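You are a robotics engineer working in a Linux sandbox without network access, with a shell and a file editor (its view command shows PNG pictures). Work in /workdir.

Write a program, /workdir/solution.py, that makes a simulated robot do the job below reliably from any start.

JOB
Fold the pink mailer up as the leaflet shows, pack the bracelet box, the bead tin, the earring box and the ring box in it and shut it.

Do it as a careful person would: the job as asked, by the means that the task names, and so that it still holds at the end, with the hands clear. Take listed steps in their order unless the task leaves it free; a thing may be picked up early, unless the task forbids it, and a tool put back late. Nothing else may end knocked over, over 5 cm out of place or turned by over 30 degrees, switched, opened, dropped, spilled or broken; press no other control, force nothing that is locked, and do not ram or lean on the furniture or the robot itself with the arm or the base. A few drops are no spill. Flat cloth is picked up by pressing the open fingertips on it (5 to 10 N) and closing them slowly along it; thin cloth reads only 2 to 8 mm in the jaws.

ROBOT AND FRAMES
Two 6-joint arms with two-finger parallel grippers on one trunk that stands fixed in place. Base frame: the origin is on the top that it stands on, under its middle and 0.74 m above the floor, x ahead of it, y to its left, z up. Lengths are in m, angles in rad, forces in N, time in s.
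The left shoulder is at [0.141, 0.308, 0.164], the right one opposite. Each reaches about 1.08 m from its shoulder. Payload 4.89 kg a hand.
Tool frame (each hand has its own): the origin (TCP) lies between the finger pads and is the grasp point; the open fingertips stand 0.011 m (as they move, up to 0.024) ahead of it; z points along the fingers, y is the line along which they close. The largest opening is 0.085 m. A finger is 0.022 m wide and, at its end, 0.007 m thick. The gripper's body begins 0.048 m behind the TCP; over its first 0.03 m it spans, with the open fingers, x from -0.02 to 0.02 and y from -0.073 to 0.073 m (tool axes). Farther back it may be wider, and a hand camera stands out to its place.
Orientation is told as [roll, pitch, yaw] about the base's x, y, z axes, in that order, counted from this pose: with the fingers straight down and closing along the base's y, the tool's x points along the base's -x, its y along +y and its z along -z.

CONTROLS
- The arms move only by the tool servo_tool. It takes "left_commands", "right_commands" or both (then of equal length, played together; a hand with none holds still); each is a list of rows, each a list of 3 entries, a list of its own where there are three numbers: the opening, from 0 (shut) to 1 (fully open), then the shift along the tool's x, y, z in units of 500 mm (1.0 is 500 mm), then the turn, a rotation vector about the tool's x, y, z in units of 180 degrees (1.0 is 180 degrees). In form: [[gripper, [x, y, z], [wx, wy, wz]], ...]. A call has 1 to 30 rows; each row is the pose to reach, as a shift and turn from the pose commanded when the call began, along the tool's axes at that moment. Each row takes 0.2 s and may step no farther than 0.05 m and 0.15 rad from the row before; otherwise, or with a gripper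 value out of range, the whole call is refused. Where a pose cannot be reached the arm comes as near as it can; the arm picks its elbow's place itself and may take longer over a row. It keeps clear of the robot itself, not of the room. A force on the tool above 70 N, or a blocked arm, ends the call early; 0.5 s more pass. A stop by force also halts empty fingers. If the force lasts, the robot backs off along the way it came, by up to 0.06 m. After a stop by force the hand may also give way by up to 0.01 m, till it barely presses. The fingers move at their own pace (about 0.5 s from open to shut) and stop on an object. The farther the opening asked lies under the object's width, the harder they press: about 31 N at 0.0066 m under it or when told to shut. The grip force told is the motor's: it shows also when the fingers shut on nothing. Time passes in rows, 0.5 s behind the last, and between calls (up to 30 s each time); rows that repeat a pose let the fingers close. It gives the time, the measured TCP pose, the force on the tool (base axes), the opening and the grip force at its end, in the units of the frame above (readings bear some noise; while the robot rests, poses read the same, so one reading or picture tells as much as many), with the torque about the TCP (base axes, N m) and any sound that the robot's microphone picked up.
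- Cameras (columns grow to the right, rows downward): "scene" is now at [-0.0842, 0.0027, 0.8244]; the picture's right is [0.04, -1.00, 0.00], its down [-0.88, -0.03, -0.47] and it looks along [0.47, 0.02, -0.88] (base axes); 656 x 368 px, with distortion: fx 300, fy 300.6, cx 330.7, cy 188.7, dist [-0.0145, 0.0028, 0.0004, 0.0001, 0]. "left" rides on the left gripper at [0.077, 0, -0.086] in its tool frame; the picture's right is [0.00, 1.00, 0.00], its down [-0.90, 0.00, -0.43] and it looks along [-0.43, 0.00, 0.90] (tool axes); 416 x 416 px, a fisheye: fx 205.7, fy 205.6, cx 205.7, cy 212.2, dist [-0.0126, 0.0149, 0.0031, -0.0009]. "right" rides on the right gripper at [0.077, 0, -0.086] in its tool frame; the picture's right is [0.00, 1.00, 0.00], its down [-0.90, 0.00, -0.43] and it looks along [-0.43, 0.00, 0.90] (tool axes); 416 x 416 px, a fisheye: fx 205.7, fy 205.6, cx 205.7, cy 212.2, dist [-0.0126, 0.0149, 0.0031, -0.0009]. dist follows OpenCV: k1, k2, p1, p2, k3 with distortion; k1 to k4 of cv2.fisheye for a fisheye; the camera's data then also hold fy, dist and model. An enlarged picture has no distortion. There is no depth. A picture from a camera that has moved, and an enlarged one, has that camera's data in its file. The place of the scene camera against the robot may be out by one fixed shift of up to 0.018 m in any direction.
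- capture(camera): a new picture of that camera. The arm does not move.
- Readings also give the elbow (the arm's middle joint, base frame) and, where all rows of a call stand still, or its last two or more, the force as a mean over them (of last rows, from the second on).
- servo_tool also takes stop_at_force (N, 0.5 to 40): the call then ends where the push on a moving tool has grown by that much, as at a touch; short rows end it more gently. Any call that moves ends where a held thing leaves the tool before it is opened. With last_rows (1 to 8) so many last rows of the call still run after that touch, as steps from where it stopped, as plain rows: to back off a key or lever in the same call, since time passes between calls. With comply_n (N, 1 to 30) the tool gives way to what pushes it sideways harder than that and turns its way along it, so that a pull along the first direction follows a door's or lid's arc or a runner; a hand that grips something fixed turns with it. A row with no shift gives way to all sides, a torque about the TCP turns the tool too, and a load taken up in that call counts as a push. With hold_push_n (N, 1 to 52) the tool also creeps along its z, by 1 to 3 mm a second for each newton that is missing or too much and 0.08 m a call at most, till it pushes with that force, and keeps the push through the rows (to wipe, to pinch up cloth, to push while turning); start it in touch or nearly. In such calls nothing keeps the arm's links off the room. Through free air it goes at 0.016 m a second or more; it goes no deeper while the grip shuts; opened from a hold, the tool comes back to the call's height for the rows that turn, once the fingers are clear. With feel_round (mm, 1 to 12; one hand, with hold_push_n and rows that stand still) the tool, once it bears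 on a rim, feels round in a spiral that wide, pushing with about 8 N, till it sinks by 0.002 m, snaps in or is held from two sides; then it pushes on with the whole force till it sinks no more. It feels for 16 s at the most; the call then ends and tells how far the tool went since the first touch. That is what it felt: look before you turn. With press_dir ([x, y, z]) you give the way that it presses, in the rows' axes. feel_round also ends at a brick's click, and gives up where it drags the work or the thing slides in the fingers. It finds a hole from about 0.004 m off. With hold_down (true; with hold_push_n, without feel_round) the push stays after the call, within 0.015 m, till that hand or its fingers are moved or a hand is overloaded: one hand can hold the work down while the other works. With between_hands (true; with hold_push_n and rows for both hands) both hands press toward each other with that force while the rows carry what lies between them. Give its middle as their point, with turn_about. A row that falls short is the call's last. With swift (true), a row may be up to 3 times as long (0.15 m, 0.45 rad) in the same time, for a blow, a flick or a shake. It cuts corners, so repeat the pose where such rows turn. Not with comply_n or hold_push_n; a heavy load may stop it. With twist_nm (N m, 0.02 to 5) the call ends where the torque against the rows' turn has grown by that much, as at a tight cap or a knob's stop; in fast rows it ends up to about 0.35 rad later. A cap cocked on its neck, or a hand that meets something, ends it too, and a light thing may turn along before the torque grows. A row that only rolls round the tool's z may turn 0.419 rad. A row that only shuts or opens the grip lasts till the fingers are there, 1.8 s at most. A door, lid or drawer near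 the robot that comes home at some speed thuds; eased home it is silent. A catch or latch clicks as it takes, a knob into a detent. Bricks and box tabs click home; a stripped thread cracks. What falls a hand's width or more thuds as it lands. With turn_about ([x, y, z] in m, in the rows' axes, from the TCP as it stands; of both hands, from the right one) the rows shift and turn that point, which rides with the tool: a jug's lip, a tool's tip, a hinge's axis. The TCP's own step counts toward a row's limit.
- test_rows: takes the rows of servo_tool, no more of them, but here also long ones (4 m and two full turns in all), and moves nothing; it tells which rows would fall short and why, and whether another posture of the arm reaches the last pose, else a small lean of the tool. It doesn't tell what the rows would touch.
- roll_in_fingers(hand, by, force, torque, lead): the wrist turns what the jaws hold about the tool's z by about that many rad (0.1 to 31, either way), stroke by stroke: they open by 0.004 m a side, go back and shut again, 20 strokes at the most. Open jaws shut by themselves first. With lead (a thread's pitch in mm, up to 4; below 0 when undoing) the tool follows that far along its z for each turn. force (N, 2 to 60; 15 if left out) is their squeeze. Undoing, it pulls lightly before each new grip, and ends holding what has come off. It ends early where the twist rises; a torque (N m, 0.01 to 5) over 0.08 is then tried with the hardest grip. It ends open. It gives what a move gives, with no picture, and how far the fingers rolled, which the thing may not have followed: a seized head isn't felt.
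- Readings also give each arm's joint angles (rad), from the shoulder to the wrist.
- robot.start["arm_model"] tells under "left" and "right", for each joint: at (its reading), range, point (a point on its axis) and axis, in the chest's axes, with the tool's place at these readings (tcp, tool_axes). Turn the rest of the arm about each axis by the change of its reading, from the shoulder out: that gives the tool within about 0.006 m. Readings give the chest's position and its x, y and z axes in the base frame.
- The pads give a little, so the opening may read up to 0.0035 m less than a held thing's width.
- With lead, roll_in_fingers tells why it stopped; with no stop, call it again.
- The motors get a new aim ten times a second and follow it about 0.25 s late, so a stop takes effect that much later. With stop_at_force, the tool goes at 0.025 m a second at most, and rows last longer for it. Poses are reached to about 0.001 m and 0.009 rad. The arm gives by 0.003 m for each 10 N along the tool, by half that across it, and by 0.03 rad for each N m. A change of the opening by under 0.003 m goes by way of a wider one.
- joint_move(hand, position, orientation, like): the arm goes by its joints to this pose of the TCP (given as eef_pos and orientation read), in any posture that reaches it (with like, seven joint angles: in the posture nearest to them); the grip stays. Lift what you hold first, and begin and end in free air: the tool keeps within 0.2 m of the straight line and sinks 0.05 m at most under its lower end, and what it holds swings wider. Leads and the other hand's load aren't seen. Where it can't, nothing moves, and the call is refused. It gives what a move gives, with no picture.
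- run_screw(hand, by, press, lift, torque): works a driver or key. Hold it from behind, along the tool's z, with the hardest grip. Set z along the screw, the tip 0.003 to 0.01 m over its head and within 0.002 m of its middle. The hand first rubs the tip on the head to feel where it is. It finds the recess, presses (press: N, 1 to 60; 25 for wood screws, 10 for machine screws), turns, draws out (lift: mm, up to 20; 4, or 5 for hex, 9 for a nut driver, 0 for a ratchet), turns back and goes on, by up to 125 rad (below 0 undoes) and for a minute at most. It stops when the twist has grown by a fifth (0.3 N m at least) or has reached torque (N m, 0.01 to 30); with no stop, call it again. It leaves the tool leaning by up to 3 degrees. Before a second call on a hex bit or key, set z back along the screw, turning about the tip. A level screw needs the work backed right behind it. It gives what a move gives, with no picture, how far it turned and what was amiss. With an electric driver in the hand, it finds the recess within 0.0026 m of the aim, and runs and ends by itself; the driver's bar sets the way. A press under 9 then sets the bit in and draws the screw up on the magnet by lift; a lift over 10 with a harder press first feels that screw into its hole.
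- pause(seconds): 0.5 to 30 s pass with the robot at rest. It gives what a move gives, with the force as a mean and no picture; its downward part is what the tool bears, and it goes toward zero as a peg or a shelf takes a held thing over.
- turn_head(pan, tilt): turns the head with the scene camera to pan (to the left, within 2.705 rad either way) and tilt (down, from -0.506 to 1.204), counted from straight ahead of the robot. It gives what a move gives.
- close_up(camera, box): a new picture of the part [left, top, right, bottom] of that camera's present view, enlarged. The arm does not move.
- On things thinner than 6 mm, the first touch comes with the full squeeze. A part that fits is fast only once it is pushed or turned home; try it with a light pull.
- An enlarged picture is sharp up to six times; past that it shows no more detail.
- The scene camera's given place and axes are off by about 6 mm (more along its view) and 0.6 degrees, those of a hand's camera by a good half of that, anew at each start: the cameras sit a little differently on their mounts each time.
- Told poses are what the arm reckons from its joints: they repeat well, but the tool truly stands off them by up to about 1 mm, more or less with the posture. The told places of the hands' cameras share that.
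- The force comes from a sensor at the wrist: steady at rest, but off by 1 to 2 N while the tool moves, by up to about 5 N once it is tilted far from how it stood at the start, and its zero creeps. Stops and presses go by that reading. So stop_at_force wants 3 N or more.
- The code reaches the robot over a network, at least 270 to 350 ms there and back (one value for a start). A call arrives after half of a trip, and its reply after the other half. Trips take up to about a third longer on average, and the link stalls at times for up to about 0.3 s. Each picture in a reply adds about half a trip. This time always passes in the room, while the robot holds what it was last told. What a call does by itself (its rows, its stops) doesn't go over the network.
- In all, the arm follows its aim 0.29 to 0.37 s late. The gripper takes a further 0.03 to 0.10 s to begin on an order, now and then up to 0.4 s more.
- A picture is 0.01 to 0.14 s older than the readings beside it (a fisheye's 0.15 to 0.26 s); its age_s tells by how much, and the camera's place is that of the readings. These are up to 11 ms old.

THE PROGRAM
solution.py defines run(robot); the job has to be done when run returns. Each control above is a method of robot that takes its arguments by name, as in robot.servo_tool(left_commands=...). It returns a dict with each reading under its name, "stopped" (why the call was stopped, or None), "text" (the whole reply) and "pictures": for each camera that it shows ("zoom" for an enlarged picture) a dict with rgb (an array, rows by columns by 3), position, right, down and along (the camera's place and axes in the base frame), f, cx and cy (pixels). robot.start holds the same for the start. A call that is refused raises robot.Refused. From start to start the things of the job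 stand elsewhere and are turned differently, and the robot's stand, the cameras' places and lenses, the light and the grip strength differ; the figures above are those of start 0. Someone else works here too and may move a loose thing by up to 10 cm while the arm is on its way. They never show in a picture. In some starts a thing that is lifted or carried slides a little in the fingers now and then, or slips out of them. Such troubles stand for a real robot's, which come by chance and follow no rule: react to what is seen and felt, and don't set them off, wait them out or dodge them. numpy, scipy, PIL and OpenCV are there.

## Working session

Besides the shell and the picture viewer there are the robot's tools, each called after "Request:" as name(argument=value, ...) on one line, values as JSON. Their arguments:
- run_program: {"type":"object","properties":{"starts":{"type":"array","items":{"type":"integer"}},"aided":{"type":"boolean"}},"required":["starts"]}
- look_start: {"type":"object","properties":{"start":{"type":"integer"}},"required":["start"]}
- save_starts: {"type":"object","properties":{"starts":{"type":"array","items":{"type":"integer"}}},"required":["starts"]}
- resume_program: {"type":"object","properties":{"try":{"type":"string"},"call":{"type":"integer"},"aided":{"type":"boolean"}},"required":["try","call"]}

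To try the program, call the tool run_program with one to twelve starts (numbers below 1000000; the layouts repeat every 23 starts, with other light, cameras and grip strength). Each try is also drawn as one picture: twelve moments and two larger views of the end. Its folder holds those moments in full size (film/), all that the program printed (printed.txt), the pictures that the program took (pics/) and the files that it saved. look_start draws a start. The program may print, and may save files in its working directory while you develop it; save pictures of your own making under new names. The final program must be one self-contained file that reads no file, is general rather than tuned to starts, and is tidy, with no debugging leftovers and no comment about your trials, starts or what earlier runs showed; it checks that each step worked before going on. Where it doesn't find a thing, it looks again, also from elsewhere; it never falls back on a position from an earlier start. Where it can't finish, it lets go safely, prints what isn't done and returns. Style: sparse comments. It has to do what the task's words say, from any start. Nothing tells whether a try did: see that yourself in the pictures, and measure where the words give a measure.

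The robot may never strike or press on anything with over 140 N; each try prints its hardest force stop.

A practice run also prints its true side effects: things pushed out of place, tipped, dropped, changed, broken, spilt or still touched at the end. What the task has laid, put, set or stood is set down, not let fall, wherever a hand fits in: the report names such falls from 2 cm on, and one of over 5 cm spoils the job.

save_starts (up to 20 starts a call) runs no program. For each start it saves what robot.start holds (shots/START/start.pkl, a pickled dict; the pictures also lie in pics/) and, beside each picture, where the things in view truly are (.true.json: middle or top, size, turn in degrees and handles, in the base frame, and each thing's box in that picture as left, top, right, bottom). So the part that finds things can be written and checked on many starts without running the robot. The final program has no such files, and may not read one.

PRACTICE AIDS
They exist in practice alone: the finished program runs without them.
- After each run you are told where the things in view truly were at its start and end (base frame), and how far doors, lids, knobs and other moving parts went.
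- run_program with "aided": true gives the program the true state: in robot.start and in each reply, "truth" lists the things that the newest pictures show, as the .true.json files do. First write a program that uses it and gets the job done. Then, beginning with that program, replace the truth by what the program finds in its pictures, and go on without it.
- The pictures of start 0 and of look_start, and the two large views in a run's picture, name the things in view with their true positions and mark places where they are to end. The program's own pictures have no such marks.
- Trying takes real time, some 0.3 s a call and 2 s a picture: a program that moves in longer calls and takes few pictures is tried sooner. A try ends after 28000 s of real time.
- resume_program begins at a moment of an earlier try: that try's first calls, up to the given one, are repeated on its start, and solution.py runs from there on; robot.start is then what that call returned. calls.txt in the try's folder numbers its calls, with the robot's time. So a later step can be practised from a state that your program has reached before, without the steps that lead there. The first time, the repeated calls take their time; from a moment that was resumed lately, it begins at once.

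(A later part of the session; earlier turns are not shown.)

```bash
cd /workdir; cat src/g_eyes.py src/h_job.py
```

```text
# Getting about among the things on the table, and looking at them.

CAMERA, SIGHT = np.array([77, 0, -86]), np.array([-0.17, 0, 0.985])
MOUNT_DOUBT = {'scene': [14, 14, 14, 0.8, 0.8, 0.8], 'left': [4, 4, 4, 0.5, 0.5, 0.5], 'right': [4, 4, 4, 0.5, 0.5, 0.5]}


class Rover(Arms):
    def __init__(self, robot):
        super().__init__(robot)
        self.shape, self.place, self.planner, self.things = {}, None, None, goods()

    def obstacles(self):
        """What stands on the table, and the mailer with some play in its lid."""
        if self.planner is None:
            return Cloud(level(grid(np.arange(330, 760, 20), np.arange(-820, 820, 20)), 280))
        back = self.shape.get('back', 0)
        card = [surface({**self.shape, 'back': back + play}) for play in ((-8, 0, 8) if back else (0,))]
        return Cloud(np.vstack([self.planner.points, to_base(np.vstack(card), self.place)]), 9)

    def park(self, hand, needed, places=()):
        """Goes to a pose that is clear of the other arm's needed balls and of the mailer at these places."""
        card = Cloud(spread(rim([self.shape]), np.array([self.place, *places])).reshape(-1, 3))

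        def room(pose):
            B = balls(hand, joints(hand, [pose]), pose.opening)
            return min(card.room(B)[0], room_between(needed, B).min(), 30)

        if room(self.aim[hand]) > 12:
            return True
        goals = [goal.opened(self.aim[hand].opening) for goal in PARKS[hand]]
        rooms, obstacles = np.array([room(goal) for goal in goals]), self.obstacles()
        way = np.abs(joints(hand, goals) - joints(hand, [self.aim[hand]]))[:, :3].sum(1)
        return any(self.travel(hand, goals[i], obstacles) for i in np.argsort(0.1 * way - rooms) if rooms[i] >= np.clip(rooms.max(), 2, 8))

    def park_both(self, at=0):
        for hand in 2 * HANDS:
            home = PARKS[hand][at]
            if np.linalg.norm(self.aim[hand].tip - home.tip) > 5:
                self.travel(hand, home.opened(self.aim[hand].opening), self.obstacles())

    def reach(self, hand, goal, work=(), places=()):
        """Goes to the goal. The other arm makes way for that and for the poses of the work."""
        poses = [goal, *work]
        needed = balls(hand, joints(hand, poses), np.array([p.opening for p in poses]))
        if self.park(OTHER[hand], needed, places) and self.travel(hand, goal, self.obstacles()):
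            return
        self.park_both()
        if not (self.park(OTHER[hand], needed, places) and self.travel(hand, goal, self.obstacles())):
            raise Failed('no free way for the %s arm' % hand)


class Eyes(Rover):
    def __init__(self, robot):
        super().__init__(robot)
        self.mounts = {camera: np.zeros(6) for camera in MOUNT_DOUBT}
        self.scene, self.views, self.table, self.tray, self.leaflet = None, [], None, None, None

    def view(self, camera, around=None):
        """A new picture. Around points, it is an enlarged one of the scene camera."""
        if around is None:
            picture = self.call('capture', camera=camera)['pictures'][camera]
        else:
            pixels = self.scene.project(around)
            low = np.clip(pixels.min(0) - 14, 0, self.scene.size - 60)
            high = np.clip(pixels.max(0) + 14, low + 60, self.scene.size)
            picture = self.call('close_up', camera=camera, box=[int(v) for v in (*low, *high)])['pictures']['zoom']
        clutter = np.zeros((0, 3)) if self.planner is None else self.planner.points
        known = np.vstack([self.balls(hand)[0] for hand in HANDS] + [POST_BALLS[:29], *PEDESTAL.values()])
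        radii = np.concatenate([RADII, RADII, POST_RADII[:29], PEDESTAL_RADII, PEDESTAL_RADII])
        return View(camera, picture, self.mounts, known, radii, clutter)

    def card(self, *shapes):
        return to_base(rim(shapes or [self.shape]), self.place)

    def sees(self, hand):
        """Whether the mailer is near enough in front of this hand's camera."""
        pose = self.aim[hand]
        to_card = (self.card() - pose.tcp) @ pose.R - CAMERA
        away = np.linalg.norm(to_card, axis=1)
        return np.mean((to_card @ SIGHT > 0.7 * away) & (away < 480)) > 0.15

    def look_from(self, hand, target, distance):
        """Moves the hand's camera to a view of the target that is unlike its present one."""
        opening, now = self.aim[hand].opening, self.aim[hand]
        leans = [(0, 0)] + [(lean, toward) for lean in (18, 36) for toward in range(0, 360, 60)]
        axes = [tool(camera, *lean) for camera in range(0, 360, 30) for lean in leans]
        poses = [Pose(target - R @ (distance * SIGHT + CAMERA - tip_ahead(opening) * Z), R, opening) for R in axes]
        q = joints(hand, poses)
        B = balls(hand, q, opening)
        room = np.minimum(own_room(hand, q, B), self.obstacles().room(B[:, OUTBOARD:], RADII[OUTBOARD:]) - 45)
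        cost = np.abs((q - joints(hand, [now])) * (1, 1, 1, 0.5, 0.5, 0.3)).sum(1) + [400 * (1 + R[2, 2]) for R in axes]
        if np.linalg.norm(now.tip - target) < distance:
            cost += [500 * (R[:, 0] @ now.R[:, 0] > 0.1) for R in axes]
        for i in np.argsort(np.where(room > 10, cost, np.inf))[:min(3, np.sum(room > 10))]:
            if self.park(OTHER[hand], B[i:i + 1]) and self.travel(hand, poses[i], self.obstacles()):
                return [self.view(hand)]
        return []

    def map_table(self):
        """Finds in the scene picture what stands on the table."""
        self.table = find_table(self.scene)
        mailer = mailer_model([*self.place, *[self.shape.get(name, 0) for name in CREASES]])
        self.tray = find_tray(self.scene, self.table, self.tray)
        self.leaflet = find_leaflet(self.scene, self.table, mailer, self.leaflet)
        if self.tray is None or self.leaflet is None:
            raise Failed('cannot find the tray and the leaflet')
        clutter = [to_base(TRAY_POINTS, self.tray), to_base(BOARD, self.leaflet), find_heaps(self.scene, self.table)]
        self.planner = Planner(np.vstack(clutter), self.table, self.things)

    def survey(self, shapes):
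        """Clears the scene camera's view and searches the whole table."""
        self.park_both(5)
        self.scene = self.view('scene')
        yaws = np.arange(0, 360, 8) if self.place is None else self.place[2] + np.arange(-64, 65, 8)
        places = places_in(FLOOR[0, 0], FLOOR[-1, -1], 15, yaws)
        places = places[inside(places, find_table(self.scene)) > 20]
        fit = max((search_mailer(self.scene, shape, places) for shape in shapes), key=lambda fit: fit.merit)
        if fit.met.sum() < 300:
            raise Failed('cannot find the mailer')
        self.place, self.shape = fit.place, fit.shape
        self.map_table()
        self.views = [self.view('scene', self.card(*shapes))]

    def calibrate(self):
        """Finds how the cameras sit on their mounts, from several views of the flat blank."""
        middle = to_base((0, 45, 0), self.place)
        for hand in HANDS:
            self.views += self.look_from(hand, middle, 310) + self.look_from(hand, middle, 310)
        self.views.append(self.view('scene', self.card()))
        cameras, blank = list(MOUNT_DOUBT), rigid(mailer_model(np.zeros(3 + len(CREASES))))
        fit = Fit(self.views, 'mailer', blank, [*self.place, 0.5] + 18 * [0], [30, 30, 5, 0] + sum(MOUNT_DOUBT.values(), []), 25,
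                  lambda x, view: x[4:].reshape(3, 6)[cameras.index(view.camera)])
        if not fit.agrees:
            raise Failed('the views of the blank disagree')
        self.mounts.update(zip(cameras, fit.x[4:].reshape(3, 6)))
        self.place = fit.x[:3]
        self.map_table()

    def more_views(self, shapes):
        yield
        self.survey(shapes) if not self.fit.agrees else self.clear_view(shapes)
        yield
        for hand in HANDS:
            self.views += self.look_from(hand, to_base((0, 30, 50), self.place), 290)
            yield

    def clear_view(self, shapes):
        self.park_both(5)
        self.views.append(self.view('scene', self.card(*shapes)))

    def locate(self, task=None):
        """Finds the mailer's place and folds anew, and with that whether the task has worked."""
        shapes, worked = [self.shape], {}
        if task is not None:
            worked = {name: angle for name, angle in task.after.items() if not locked(self.shape, side_of(name))}
            shapes = [{**self.shape, **{name: u * angle + (1 - u) * self.shape.get(name, 0) for name, angle in worked.items()}}
                      for u in (1, 0.5, 0)]
        self.views = [self.view('scene', self.card(*shapes))] + [self.view(hand) for hand in HANDS if self.sees(hand)]
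        for _ in self.more_views(shapes):
            fits = [fit_mailer(self.views, self.place, shape, 14, worked) for shape in shapes]
            self.fit = fit = max(fits, key=lambda fit: fit.merit + 10 * (fit is fits[0]))
            if fit.agrees:
                self.place, self.shape = fit.place, fit.shape
                if fit.doubt[:3] @ (1, 1, 2) < 3.5:
                    return
        if not fit.agrees:
            raise Failed('cannot make out the mailer')

    def confirm(self, hands):
        """Looks again from where the hands are. False if the mailer is not as it was."""
        self.views = self.views[-4:] + [self.view(hand) for hand in hands if self.sees(hand)]
        fit = fit_mailer(self.views, self.place, self.shape, 5)
        if fit.agrees:
            self.place, self.shape = fit.place, fit.shape
        return fit.agrees

    def spot(self, thing, view, near=None):
        """Searches the view for the thing: near a place, or on the whole table."""
        places = grid(np.arange(-500, 800, 5), np.arange(-850, 850, 5))
        places = places[(inside(places, self.table) > 0) & (near is None or np.hypot(*(places - near[:2]).T) < 160)]
        thing.at = find_thing(view, thing, places, self.tray)
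        self.planner.update()
        return thing.at is not None

    def find_things(self):
        def views():
            yield self.view('scene', to_base(TRAY_POINTS * 1.15, self.tray))
            for hand, y in itertools.product(sorted(HANDS, reverse=self.tray[1] < 0), (0, 110, -110)):
                yield from self.look_from(hand, to_base((0, y, 0), self.tray), 280)

        missing = [thing for thing in self.things if thing.at is None and not thing.packed]
        for view in views() if missing else ():
            missing = [thing for thing in missing if not self.spot(thing, view)]
            if not missing:
                return
        if missing:
            raise Failed('cannot find the ' + missing[0].name)


# The job.

CARD = 1.7
SETTING_TIME = 9
TRIES = 5


class Moved(Failed):
    """Something is no longer where it was seen."""


class Job(Eyes):
    def __init__(self, robot):
        super().__init__(robot)
        self.task, self.busy = None, []

    def hold_down(self, hand, hold):
        pose = hold.pose.placed(self.place)
        self.move(hand, [pose.back(7)])
        self.move(hand, [pose.back(-1)], 5)
        self.call('servo_tool', hold_push_n=hold.push, hold_down=True, **{hand + '_commands': 5 * [[pose.opening / 85, [0] * 3, [0] * 3]]})
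        self.aim[hand] = self.pose(hand).opened(pose.opening)
        if np.linalg.norm(self.aim[hand].tip - pose.tip) > 7:
            raise Failed('the %s hand finds nothing to hold down' % hand)

    def brace(self, hand, hold):
        wall = min(self.shape['back'], 88)
        self.move(hand, [hold.at(wall, 4).placed(self.place)], 25)
        poses = [hold.at(wall + u * (92 - wall), -1 - 3 * u * u) for u in np.linspace(0, 1, 5)]
        self.move(hand, [p.placed(self.place) for p in poses], 3)

    def grip(self, hand, pose, what, width, step):
        self.move(hand, 3 * [pose], step)
        if not -2.5 < self.pose(hand).opening - width < 3.3:
            raise Failed('the %s hand missed the %s' % (hand, what))

    def take_wall(self, hand, grip):
        pose = grip.at(self.shape['front']).placed(self.place)
        self.move(hand, [pose.opened(34)], 25)
        self.grip(hand, pose, 'front wall', CARD + 1.3, 10)

    def take_lid(self, hand, hold):
        lid = lid_angle(self.shape)
        self.move(hand, [hold.at(lid).opened(64).back(6).placed(self.place)], 25)
        self.grip(hand, hold.at(lid).placed(self.place), 'lid', CARD + 1.3, 10)
        self.move(hand, [hold.at(a).placed(self.place) for a in np.linspace(lid, HELD_LID, 6)], 10)

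    def let_go(self, hand, hold):
        if isinstance(hold, (Press, Rest)):
            pose = hold.pose.placed(self.place)
            self.move(hand, [pose.back(5), hold.poses[1].placed(self.place)])
        elif isinstance(hold, Brace):
            self.move(hand, [self.aim[hand].back(8), self.aim[hand].back(60)])
        elif isinstance(hold, Clamp):
            self.move(hand, 2 * [self.aim[hand].opened(64)], 25)
            self.move(hand, [self.aim[hand].back(85)], 25)
        else:
            self.move(hand, 2 * [self.aim[hand].opened(30)], 30)
            self.move(hand, [self.aim[hand].back(70)], 30)

    def feel_table(self, hand):
        """Presses on the flat card under the fingers. Returns how much higher the table is than the arm reckons."""
        touch = touching(*self.aim[hand].tip[:2], 0, self.aim[hand].R, self.aim[hand].opening)
        self.move(hand, 2 * [touch.shifted(z=-1)], 10)
        return self.pose(hand).tip[2] - touch.tip[2] - CARD + 0.2

    def feel_edge(self, hand, touch):
        """How far a flat flap's edge lies from where the pose touch expects it."""
        out = (touch.tip - self.aim[hand].tip) * (1, 1, 0)
        out /= np.linalg.norm(out)
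        z = self.feel_table(hand) + 0.3
        for start in (4, 10):
            outside = touch.shifted(*((1.2 + start) * out))
            self.move(hand, [self.aim[hand].at(6), outside.at(6), outside.at(z), outside.at(z)], 20)
            if self.pose(hand).tip[2] < z + 0.9:
                break
        free = self.force(hand)
        for d in np.arange(start - 1, -8, -1):
            self.move(hand, [touch.shifted(*((1.2 + d) * out)).at(z)])
            push = (self.force(hand) - free) @ out
            if push > 1.4:
                return (d + push / 4) * out + z * Z
        raise Failed('felt no edge')

    def follow(self, hand, strokes, repeats=2):
        """Plays the strokes. Returns whether a click was heard."""
        offset, clicked = np.zeros(3), False
        for i, stroke in enumerate(strokes):
            if stroke.kind == 'edge':
                offset = self.feel_edge(hand, stroke.poses[0])
            elif stroke.kind == 'table':
                offset = (self.feel_table(hand) + 0.1) * Z
                self.move(hand, [self.aim[hand].shifted(z=7), stroke.poses[0].shifted(z=6)], 20)
            clicked |= 'click' in self.move(hand, [p.shifted(*offset) for p in stroke.poses], stroke.step)
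            if stroke.kind == 'set':
                self.call('pause', seconds=SETTING_TIME)
            elif stroke.kind == 'locked' and not clicked and repeats:
                self.move(hand, [self.aim[hand].at(45)], 15)
                return self.follow(hand, strokes[i - 3:], repeats - 1)
        return clicked

    def perform(self, task, hand, way, hold):
        helper = OTHER[hand]
        held, above = (p.placed(self.place) for p in hold.poses)
        first = way.poses[0].placed(self.place)
        self.reach(helper, above, [held])
        if not self.travel(hand, first, self.obstacles()):
            self.reach(hand, first)
            self.reach(helper, above)
        if not self.confirm(HANDS):
            raise Moved('the mailer has moved')
        self.busy = HANDS
        if isinstance(hold, (Press, Rest)):
            self.hold_down(helper, hold)
        elif isinstance(hold, Brace):
            self.brace(helper, hold)
        elif isinstance(hold, Clamp):
            self.take_lid(helper, hold)
        else:
            self.take_wall(helper, hold)
        if self.follow(hand, way.placed(self.place).strokes) and task.crease[0] == 'inner':
            self.shape.update(task.after)
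        self.let_go(helper, hold)

    def carry(self, hand, grip, path):
        """Slides the mailer along the path by its front wall."""
        along = [grip.at(self.shape['front']).placed(place) for place in path]
        self.reach(hand, along[0].opened(34).back(70), along, path)
        if not self.confirm([hand]):
            raise Moved('the mailer has moved')
        self.busy = [hand]
        self.take_wall(hand, grip)
        self.move(hand, [p.shifted(z=3) for p in [self.aim[hand]] + along[1:]] + along[-1:], 30, 6)
        self.place = path[-1]
        self.let_go(hand, grip)

    def shove(self, hand, way, goal):
        self.reach(hand, way.poses[0].placed(self.place), way.placed(self.place).poses)
        if not self.confirm([hand]):
            raise Moved('the mailer has moved')
        self.busy = [hand]
        self.follow(hand, way.placed(self.place).strokes)
        self.place = goal

    def set_down(self, hand, thing, pose, spare):
        """Lowers the held thing till it bears and lets it go. False if that is too far above the pose."""
        self.move(hand, [pose.at(LIFTED), pose.at(85)], 25)
        for force in (4, 10):
            self.move(hand, [pose.shifted(z=-3)], 5, stop_at_force=force)
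            if self.aim[hand].tip[2] < pose.tip[2] + spare:
                self.move(hand, 3 * [self.aim[hand].opened(thing.size[0] + 8)], 20)
                self.load = None
                self.move(hand, [self.aim[hand].back(16), self.aim[hand].back(30).at(LIFTED)], 25)
                return True
        self.move(hand, [pose.at(LIFTED)], 25)
        return False

    def pack(self, thing, hand, pick, pitch):
        put, seen = thing.put(pitch), thing.at
        self.reach(hand, pick.at(LIFTED), [pick, put.placed(self.place), put.placed(self.place).at(LIFTED)])
        if not self.spot(thing, self.view(hand), seen) or np.abs(thing.at - seen)[:2].max() > 15:
            raise Moved('the %s has moved' % thing.name)
        pick = max(thing.picks(pitch), key=lambda p: np.sum(p.R * pick.R))
        self.busy = [hand]
        self.move(hand, [pick.at(70), pick.shifted(z=thing.size[2])])
        self.move(hand, [pick], 10, stop_at_force=8)
        thing.at = None
        self.planner.update()
        if self.aim[hand].tip[2] > pick.tip[2] + 4:
            raise Failed('the fingers do not get round the ' + thing.name)
        pick = pick.opened(put.opening)
        self.grip(hand, pick, thing.name, thing.size[0] - 1.5, 20)
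        self.load = hand, thing, pick
        self.move(hand, [pick.at(LIFTED)], 25)
        self.busy = []
        self.reach(hand, put.placed(self.place).at(LIFTED))
        if self.pose(hand).opening < thing.size[0] - 5:
            self.load = None
            raise Failed('the %s slipped from the fingers' % thing.name)
        if not self.confirm([hand]):
            raise Moved('the mailer has moved')
        thing.packed = self.set_down(hand, thing, put.placed(self.place), 58 - thing.spot[2] - thing.size[2])
        if not thing.packed:
            raise Failed('the %s does not go in' % thing.name)

    def back_off(self):
        """Frees the hands from whatever they were at. A held thing goes back where it came from."""
        if self.load:
            hand, thing, pick = self.load
            self.reach(hand, pick.at(LIFTED))
            self.set_down(hand, thing, pick, 60)
        for hand in self.busy:
            self.aim[hand] = self.pose(hand)
            if self.reply[hand + '_grasp_force'] > 5 and self.aim[hand].opening > 0.5:
                self.move(hand, 2 * [self.aim[hand].opened(min(self.aim[hand].opening + 20, 85))], 20)
            self.move(hand, [self.aim[hand].back(np.clip(100 - self.aim[hand].tip[2], 20, 80))], 15)
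        self.busy = []

    def make_room(self, steps):
        if self.shape.get('front', 0) > 45:
            for leg in self.planner.new_place(steps, self.shape, self.place):
                self.carry(*leg)
                self.busy = []
                self.locate()
        elif shove := self.planner.shove(steps[0][0], self.shape, self.place):
            self.shove(*shove)
            self.busy = []
            self.locate()

    def choose(self, step):
        """The first task of the step that has room where the mailer lies, else the one with most: (room, task, choice)."""
        options = []
        for task in step:
            room, choice = self.planner.rate(task, self.shape, self.place[None])
            options.append((room[0], task, choice[0]))
            if room[0] >= 2:
                break
        return max(options, key=lambda option: option[0])

    def advance(self, steps):
        """Has one go at the next task."""
        self.find_things()
        room, task, choice = self.choose(steps[0])
        for enough in (2, -3):
            if room < enough:
                self.make_room(steps)
                steps = open_steps(self.shape, self.things)
                room, task, choice = self.choose(steps[0])
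        if room < -10:
            raise Failed('no room for the ' + task.name)
        if isinstance(task, Packing):
            self.pack(task.thing, *choice)
        else:
            self.task = task
            self.perform(task, *choice)
        self.busy = []

    def begin(self):
        self.call('turn_head', pan=0, tilt=1.2)
        self.play({hand: in_steps([self.aim[hand], self.aim[hand].at(380)], 40) for hand in HANDS})
        for tries in range(TRIES, 0, -1):
            try:
                self.survey([{}])
                return self.calibrate()
            except Failed as trouble:
                if tries == 1:
                    raise
                print('Looking again:', trouble)

    def work(self):
        self.begin()
        tries = collections.Counter()
        while steps := open_steps(self.shape, self.things):
            name, self.task = ', '.join(task.name for task in steps[0]), None
            tries[name] += 1
            if tries[name] > TRIES:
                raise Failed('the %s would not go' % name)
            try:
                self.advance(steps)
            except Moved as trouble:
                print('Looking again:', trouble)
                self.back_off()
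                self.survey([self.shape])
                self.task = None
            except (Failed, self.robot.Refused) as trouble:
                print('Trying again:', trouble)
                self.back_off()
            self.locate(self.task)


def run(robot):
    job = Job(robot)
    try:
        job.work()
        print('The mailer is folded, packed and shut.')
    except (Failed, robot.Refused) as trouble:
        print('Stopped: %s. Not done: %s.' % (trouble, ', '.join(t.name for step in open_steps(job.shape, job.things) for t in step)))
    with contextlib.suppress(Failed, robot.Refused):
        job.back_off()
        job.park_both()
```

```bash
cd /workdir; cat dev/x.py dev/world.py dev/lrun.py dev/mk.sh dev/py dev/vt.py dev/cam.py dev/plan.py; ls runs | tail -20; cat shots/1/pics/*.true.json | head -c 3000
```

```text
# ---- practice harness
import time, pickle, sys, traceback
LOG=open('log.txt','w')
def log(*a): print(*a,file=LOG,flush=True)
np.set_printoptions(precision=1,suppress=True,linewidth=200)
RESUME=None
NAMES={'front wall':'front','back wall':'back','lid':'lid','tuck flap':'tuck'}
for _n,_s in (('right',1),('left',-1)):
    for _a,_b in (('front ear','front ear'),('back ear','back ear'),('lid wing','wing'),('outer wall','outer'),('wall top','top'),('inner wall','inner')): NAMES[_n+' '+_a]=(_b,_s)
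def _pack(v):
    if isinstance(v,Pose): return ('POSE',v.tip,v.R,v.opening)
    if isinstance(v,Planner): return ('PLANNER',v.clutter.astype(np.float16),v.table,[t.at for t in v.things])
    if isinstance(v,dict): return {k:_pack(x) for k,x in v.items() if k not in('pictures','truth')}
    return v
def _unpack(v):
    if isinstance(v,tuple) and v and isinstance(v[0],str) and v[0]=='POSE': return Pose(*v[1:])
    if isinstance(v,tuple) and v and isinstance(v[0],str) and v[0]=='PLANNER': 
        things=goods()
        for t,at in zip(things,v[3] if len(v)>3 else ()): t.at=at
        return Planner(v[1].astype(float),v[2],things)
    if isinstance(v,dict): return {k:_unpack(x) for k,x in v.items()}
    return v
class Bot(Job):
    hook=None; QUIET=('travel',)
    def __init__(s,robot):
        s.n=0; s.T={}; s.angles={}; s.said={}; s.seen={}; s.step=0
        if RESUME: s.__dict__.update(_unpack(pickle.loads(RESUME))); s.robot=robot; s.random=np.random.default_rng(0); s.note(robot.start)
        else: Job.__init__(s,robot); s.note(robot.start)
        s.t0=time.time(); s.states={}; s.texts=[]; s.moved=HANDS
    def call(s,c,**kw):
        r=Arms.call(s,c,**kw); s.n+=1; s.note(r); s.texts.append(r['text']); return r
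    def note(s,r):
        s.seen={t['name']:t for t in r.get('truth',[])}; s.T.update(s.seen)
        for n,t in s.seen.items():
            if 'now' in t and n[12:] in NAMES: s.angles[NAMES[n[12:]]]=t['now']
    def true(s): m=s.T['pink mailer']; return np.array([m['centre'][0]*1000,m['centre'][1]*1000,m['yaw']])
    def play(s,paths,**kw):
        f=sys._getframe(1)
        while f.f_code.co_name in('move','play'): f=f.f_back
        s.moved=list(paths)
        try: return Job.play(s,paths,**kw)
        finally: s.show(f.f_code.co_name)
    def keep(s):
        s.states[s.n]=_pack({k:v for k,v in s.__dict__.items() if k not in('robot','states','texts','hook','random','t0')}); pickle.dump(s.states,open('states.pkl','wb'))
    def show(s,tag=''):
        ab=lambda n:''.join(w[0] for w in n.split()[2:]); place=s.place if s.place is not None else np.zeros(3); off=''
        if 'pink mailer' in s.T: m=s.T['pink mailer']; off='[%.0f %.0f %.0f %.0f]%s'%(*to_local(np.array(m['centre'])*1000,place),wrap(s.true()[2]-place[2]),m.get('tilt') or '')
        ch={n:t['now'] for n,t in sorted(s.seen.items()) if 'now' in t and abs(t['now']-s.said.get(n,0))>1.5}; s.said.update(ch)
        odd=[l for l in dict.fromkeys('\n'.join(s.texts).split('\n')) if l and not l.startswith(('clock','left_','right_','chest','head','left joints','right joints','stops so'))]; s.texts=[]
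        log(s.n,tag,'t%.0f/%.0f'%(s.reply['clock'],time.time()-s.t0),off,' '.join('%s=%.0f'%(ab(n),v) for n,v in ch.items()),
            '|',*['%s%s F%s w%.0f'%(h[0],np.round(s.pose(h).seen_from(place).tip,1),np.round(s.force(h)@rz(place[2]),1),s.pose(h).opening) for h in s.moved])
        for l in odd: log('    >',l[:190])
        s.keep()
        if s.hook: s.hook(tag)
    def do(s,h,poses,step=40,**kw): return s.move(h,[p.placed(s.place) for p in poses],step,**kw)
    def here(s,h): return s.aim[h].seen_from(s.place)
    def snap(s,cam): s.call('capture',camera=cam)
    def zoom(s,size=190,at=(0,0,60)):
        p=s.cam; d=to_base(at,s.place)/1000-p['position']; z=d@p['along']; u,v=p['cx']+p['f']*(d@p['right'])/z,p['cy']+p['f']*(d@p['down'])/z
        u=np.clip(u,size/2,656-size/2); v=np.clip(v,size*.28,368-size*.28)
        s.call('close_up',camera='scene',box=[int(u-size/2),int(v-size*0.28),int(u+size/2),int(v+size*0.28)])
class Aided(Bot):
    def survey(s):
        s.cam={k:np.array(v) for k,v in s.robot.start['pictures']['scene'].items() if k!='rgb'}; 
        if 'mailer leaflet' not in s.T and not hasattr(s.robot,'solids'):
            head=s.reply['head pan, tilt']; s.call('turn_head',pan=-2.3,tilt=1.1); s.snap('scene'); s.call('turn_head',pan=head[0],tilt=head[1]); log([(n,t.get('centre'),t.get('yaw'),t.get('size')) for n,t in s.T.items() if 'leaflet' in n or 'shirt' in n])
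        s.place,s.planner=world(s.T)
    def locate(s): s.place=s.true(); log('   place',s.place); s.keep()
def run(robot,hook=None):
    b=BOT(robot); b.hook=hook
    try: script(b)
    except Failed as e: log('FAILED',e)
    except Exception: log(traceback.format_exc())
BOT=Aided
def true_thing(T,t):
    m=T[t.name]; return np.array([m['centre'][0]*1e3,m['centre'][1]*1e3,m['yaw']+90,m['foot_top_z'][0]*1e3])
def world(T):
    m=T['pink mailer']; place=np.array([m['centre'][0]*1e3,m['centre'][1]*1e3,m['yaw']]); A=T['ring box']['centre'][1]<0
    a,b=[np.array(T[n]['centre'])*1e3 for n in ('bracelet box','ring box')]; c=(a+b)/2; tray=(c[0],c[1],atan2(*(b-a)[1::-1]))
    G=lambda *r:np.stack(np.meshgrid(*r),-1).reshape(-1,len(r))
    P=[to_base(G(np.linspace(-160,160,33),np.linspace(-65,65,14),[0,10]),tray)]
    if 'mailer leaflet' in T: l=T['mailer leaflet']; lp=(l['centre'][0]*1e3,l['centre'][1]*1e3,l['yaw'])
    else: lp=(-175,-124,91)
    U=G(np.linspace(-150,150,31),np.linspace(0,1,30)); P.append(to_base(np.c_[U[:,0],-96+U[:,1]*150,265*U[:,1]],lp))
    if A: P.append(G(np.linspace(490,680,12),np.linspace(-315,-100,12),[30,100]))
    things=goods()
    for t in things: t.at=true_thing(T,t)
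    return place,Planner(np.vstack(P),np.array([[1,0,-70],[-1,0,-680]] if A else [[1,0,-370],[-1,0,-380]],float),things)
import sys,time,glob; sys.path.insert(0,'/workdir/dev')
def source(*fs): return ''.join(open(f).read() for f in sorted(glob.glob('/workdir/src/*.py'))+['/workdir/dev/'+f for f in ('x.py','world.py')+fs])
def load(*fs):
    g={}; exec(compile(source(*fs),'prog','exec'),g); return g
def film(s,tags,eye=(0.4,-0.35,0.35),**k):
    ims=[]
    def hook(t):
        if tags is None or any(t.startswith(x) for x in tags): ims.append(s.view(eye,t,**k))
    return ims,hook
if __name__=='__main__':
    from sim import Sim; from cam import montage
    eye=eval(sys.argv[4]) if len(sys.argv)>4 else (0.15,-0.5,0.3)
    g=load(*sys.argv[1].split(',')); s=Sim(int(sys.argv[2]),mu_pad=0.6,free=True); ims,hook=film(s,sys.argv[3].split(','),eye,at=(0.03,0.0,0.08),w=320,h=260,f=480)
    try: g['run'](s,hook)
    finally:
        if ims: montage(ims[-24:],4,'/workdir/m1.png')
cd /workdir; python3 -c "
import sys; sys.path.insert(0,'dev'); from lrun import source
import pickle,glob
s=source(*'$1'.split(','))
if '$2':
    st=pickle.load(open(glob.glob('runs/$2*/states.pkl')[0],'rb'))[int('$3')]; s=s.replace('RESUME=None','RESUME=%r'%pickle.dumps(st))
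open('solution.py','w').write(s)"
#!/bin/bash
cd ${AT:-/workdir}; PYTHONPATH=$PYTHONPATH:/workdir/dev OMP_NUM_THREADS=1 OPENBLAS_NUM_THREADS=1 exec python3 "$@"
"""vision test helpers"""
import sys,json,time,glob,pickle; import numpy as np
exec(''.join(open(f).read() for f in sorted(glob.glob('/workdir/src/[a-f]_*.py'))))
exec(open('/workdir/dev/world.py').read())
from cam import load,montage
np.set_printoptions(precision=1,suppress=True,linewidth=200)
def truth(s):
    T={}
    for c in ('scene','left','right'):
        for t in json.load(open(f'/workdir/shots/{s}/pics/000_{c}.true.json'))['things']: T[t['name']]=t
    return T
def known(reply):
    class R: start=reply
    a=Arms(R); B=[a.balls(h)[0] for h in HANDS]
    return np.vstack(B+[POST_BALLS[:29],*PEDESTAL.values()]),np.concatenate([RADII,RADII,POST_RADII[:29],PEDESTAL_RADII,PEDESTAL_RADII])
def zero(): return {c:np.zeros(6) for c in ('scene','left','right')}
def draw(v,name,outl=None,mount=None,k=1):
    im=v.picture['rgb'].copy(); _,i,o=v.colour(name)
    im[v.hidden]=im[v.hidden]*0.6; im=cv2.resize(im,None,fx=k,fy=k,interpolation=cv2.INTER_LINEAR)
    for o in outl or (): cv2.polylines(im,[np.int32(16*((v.project(o,mount)+.5)*k-.5))],True,(0,0,255),1,cv2.LINE_AA,4)
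    e=np.int_((v.edges(name)[0]+.5)*k); im[e[:,1],e[:,0]]=(255,255,0)
    return im
import numpy as np, cv2, json, pickle
from PIL import Image
def load(path):
    d=json.load(open(path.replace('.png','.json'))); d={k:(np.array(v) if isinstance(v,list) else v) for k,v in d.items()}
    d['rgb']=np.array(Image.open(path).convert('RGB')); return d
def project(p,P):
    P=np.asarray(P,float); d=P-p['position']
    x=d@p['right']; y=d@p['down']; z=d@p['along']
    fy=p.get('fy',p['f']); k=p.get('dist')
    if p.get('model')=='fisheye':
        r=np.hypot(x,y)+1e-12; t=np.arctan2(r,z); t2=t*t
        s=t*(1+t2*(k[0]+t2*(k[1]+t2*(k[2]+t2*k[3]))))/r
        u,v=x*s,y*s
    else:
        z=np.where(z>1e-3,z,1e-3); u,v=x/z,y/z
        if k is not None:
            r2=u*u+v*v; s=1+k[0]*r2+k[1]*r2*r2+k[4]*r2**3
            u,v=u*s+2*k[2]*u*v+k[3]*(r2+2*u*u), v*s+k[2]*(r2+2*v*v)+2*k[3]*u*v
    return np.stack([u*p['f']+p['cx'],v*fy+p['cy']],-1)
def topview(p,x0,x1,y0,y1,res=0.002,z=0.0,grid=0.1):
    xs=np.arange(x1,x0,-res); ys=np.arange(y1,y0,-res)
    X,Y=np.meshgrid(xs,ys,indexing='ij'); uv=project(p,np.stack([X,Y,np.full_like(X,z)],-1)).astype(np.float32)
    im=cv2.remap(p['rgb'],uv[...,0],uv[...,1],cv2.INTER_LINEAR)
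    if grid:
        for gx in np.arange(np.ceil(x0/grid)*grid,x1,grid):
            for gy in np.arange(np.ceil(y0/grid)*grid,y1,grid):
                o=abs(gx)+abs(gy)<1e-6
                cv2.circle(im,(int(round((y1-gy)/res)),int(round((x1-gx)/res))),4 if o else 1,(255,0,0) if o else (255,255,0),-1)
    return im
def montage(ims,n,path):
    h=max(i.shape[0] for i in ims); w=max(i.shape[1] for i in ims)
    W=np.zeros((h*((len(ims)+n-1)//n),w*n,3),np.uint8)
    for i,m in enumerate(ims): W[h*(i//n):h*(i//n)+m.shape[0],w*(i%n):w*(i%n)+m.shape[1]]=m
    Image.fromarray(W).save(path)
"""planning only, on the true layouts"""
import sys,json,time,glob; import numpy as np
exec(''.join(open(f).read() for f in sorted(glob.glob('/workdir/src/[a-e]_*.py'))))
def truth(s):
    T={}
    for c in ('scene','left','right'):
        for t in json.load(open(f'/workdir/shots/{s}/pics/000_{c}.true.json'))['things']: T[t['name']]=t
    return T
exec(open('/workdir/dev/world.py').read())
import os; ONLY=int(os.environ.get('N',99))
if __name__=='__main__':
  for s in map(int,sys.argv[1:]):
    t0=time.time(); place,P=world(truth(s)); shape={}; out='%d %s'%(s,place.astype(int)); nc=0
    try:
      for i in range(ONLY):
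        steps=open_steps(shape,P.things)
        if not steps: break
        for t in steps[0]:
            r,c=P.rate(t,shape,place[None])
            if r[0]>=2: break
        else:
          t=steps[0][0]
          if i:
            out+='\n    carry'
            for h,g,path in P.new_place(steps,shape,place): place=path[-1]; out+=' %s%d*%d->%s'%(h[0],GRIPS.index(g),len(path),place.astype(int)); nc+=1
          else:
            sh=P.shove(t,shape,place)
            if sh: place=sh[2]; out+=' shove %s->%s'%(sh[0][0],place.astype(int))
        r,c=P.rate(t,shape,place[None])
        out+=' %s:%s%d.%d(%d)'%(''.join(w[0] for w in t.name.split()),*(('-',0,0) if not c[0] else (c[0][0][0],0,c[0][2]) if isinstance(t,Packing) else (c[0][0][0],t.ways.index(c[0][1]),t.holds.index(c[0][2]))),r[0]); shape.update(t.after)
        if isinstance(t,Packing): t.thing.at=None; t.thing.packed=True; P.update()
    except Failed as e: out+=' FAILED %s'%e
    print(out,'legs',nc,'%.0fs'%(time.time()-t0),flush=True)
024_start12
024_start13
024_start4
024_start6
025_start14
025_start2
025_start3
026_start12
026_start14
027_start14
028_start12
029_start12
030_start12
031_start12
032_start12
033_start12
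034_start12
035_start12
036_start12
037_start12
{"time_s": 0.0, "things": [{"name": "pink mailer", "centre": [0.056, 0.175, 0.001], "size": [0.171, 0.112, 0.002], "yaw": -106.0, "tilt": 0, "foot_top_z": [0.0, 0.002]}, {"name": "bracelet box", "centre": [0.13, -0.206, 0.016], "size": [0.077, 0.047, 0.02], "yaw": 96.0, "tilt": 0, "foot_top_z": [0.006, 0.026], "box": [47, -5, 88, 19]}, {"name": "pink mailer inside", "top": [0.06, 0.174, 0.002], "size": [0.132, 0.086], "yaw": -106.0}, {"name": "bead tin", "centre": [0.206, -0.196, 0.017], "size": [0.056, 0.056, 0.022], "yaw": 93.0, "tilt": 0, "foot_top_z": [0.006, 0.028], "box": [47, 4, 91, 45]}, {"name": "earring box", "centre": [0.285, -0.185, 0.017], "size": [0.052, 0.052, 0.022], "yaw": 102.0, "tilt": 0, "foot_top_z": [0.006, 0.028], "box": [48, 31, 95, 74]}, {"name": "ring box", "centre": [0.364, -0.174, 0.017], "size": [0.042, 0.042, 0.021], "yaw": 94.0, "tilt": 0, "foot_top_z": [0.006, 0.027], "box": [58, 70, 91, 100]}, {"name": "purple beaded t-shirt", "centre": [0.584, -0.201, 0.034], "corners": [[0.485, -0.147, 0.006], [0.634, -0.315, 0.011], [0.68, -0.259, 0.036], [0.514, -0.103, 0.004]], "top_z": 0.117, "own_corners": [[0.505, -0.209, 0.001], [0.576, -0.197, 0.001], [0.633, -0.298, 0.001], [0.53, -0.125, 0.001]], "lies_open": 0.2, "neck": [0.671, -0.225, 0.008], "box": [44, 132, 114, 224]}, {"name": "mailer leaflet", "centre": [0.494, 0.173, 0.133], "size": [0.3, 0.193, 0.265], "yaw": -79.0, "tilt": 0, "foot_top_z": [0.0, 0.265], "box": [134, 74, 406, 243]}, {"name": "pink mailer tuck flap", "centre": [0.301, 0.104, 0.001], "handles": [[0.321, 0.098, 0.001]], "moves": "turns", "axis": [-0.28, -0.96, 0.0], "pivot": [0.275, 0.112, 0.001], "now": -0.0, "shut_open": [90.0, 0.0], "box": [165, 23, 249, 61]}, {"name": "order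 tray", "centre": [0.25, -0.19, 0.006], "size": [0.13, 0.32, 0.012], "yaw": 98.0, "tilt": 0, "foot_top_z": [0.0, 0.012], "box": [0, -18, 141, 133]}]}{"time_s": 0.0, "things": [{"name": "pink mailer", "centre": [0.056, 0.175, 0.001], "size": [0.171, 0.112, 0.002], "yaw": -106.0, "tilt": 0, "foot_top_z": [0.0, 0.002]}, {"name": "bracelet box", "centre": [0.13, -0.206, 0.016], "size": [0.077, 0.047, 0.02], "yaw": 96.0, "tilt": 0, "foot_top_z": [0.006, 0.026]}, {"name": "pink mailer inside", "top": [0.06, 0.174, 0.002], "size": [0.132, 0.086], "yaw": -106.0}, {"name": "bead tin", "centre": [0.206, -0.196, 0.017], "size": [0.056, 0.056, 0.022], "yaw": 93.0, "tilt": 0, "foot_top_z": [0.006, 0.028], "box": [295, -13, 329, 5]}, {"name": "earring box", "centre": [0.285, -0.185, 0.017], "size": [0.052, 0.052, 0.022], "yaw": 102.0, "tilt": 0, "foot_top_z": [0.006, 0.028], "box": [292, -2, 350, 50]}, {"name": "ring box", "centre": [0.364, -0.174, 0.017], "size": [0.042, 0.042, 0.021], "yaw": 94.0, "tilt": 0, "foot_top_z": [0.006, 0.027], "box": [305, 45, 348, 84]}, {"name": "purple beaded t-shirt", "centre": [0.584, -0.201, 0.034], "corners": [[0.485, -0.147, 0.006], [0.634, -0.315, 0.011], [0.68, -0.259, 0.036], [0.514, -0.103, 0.004
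```

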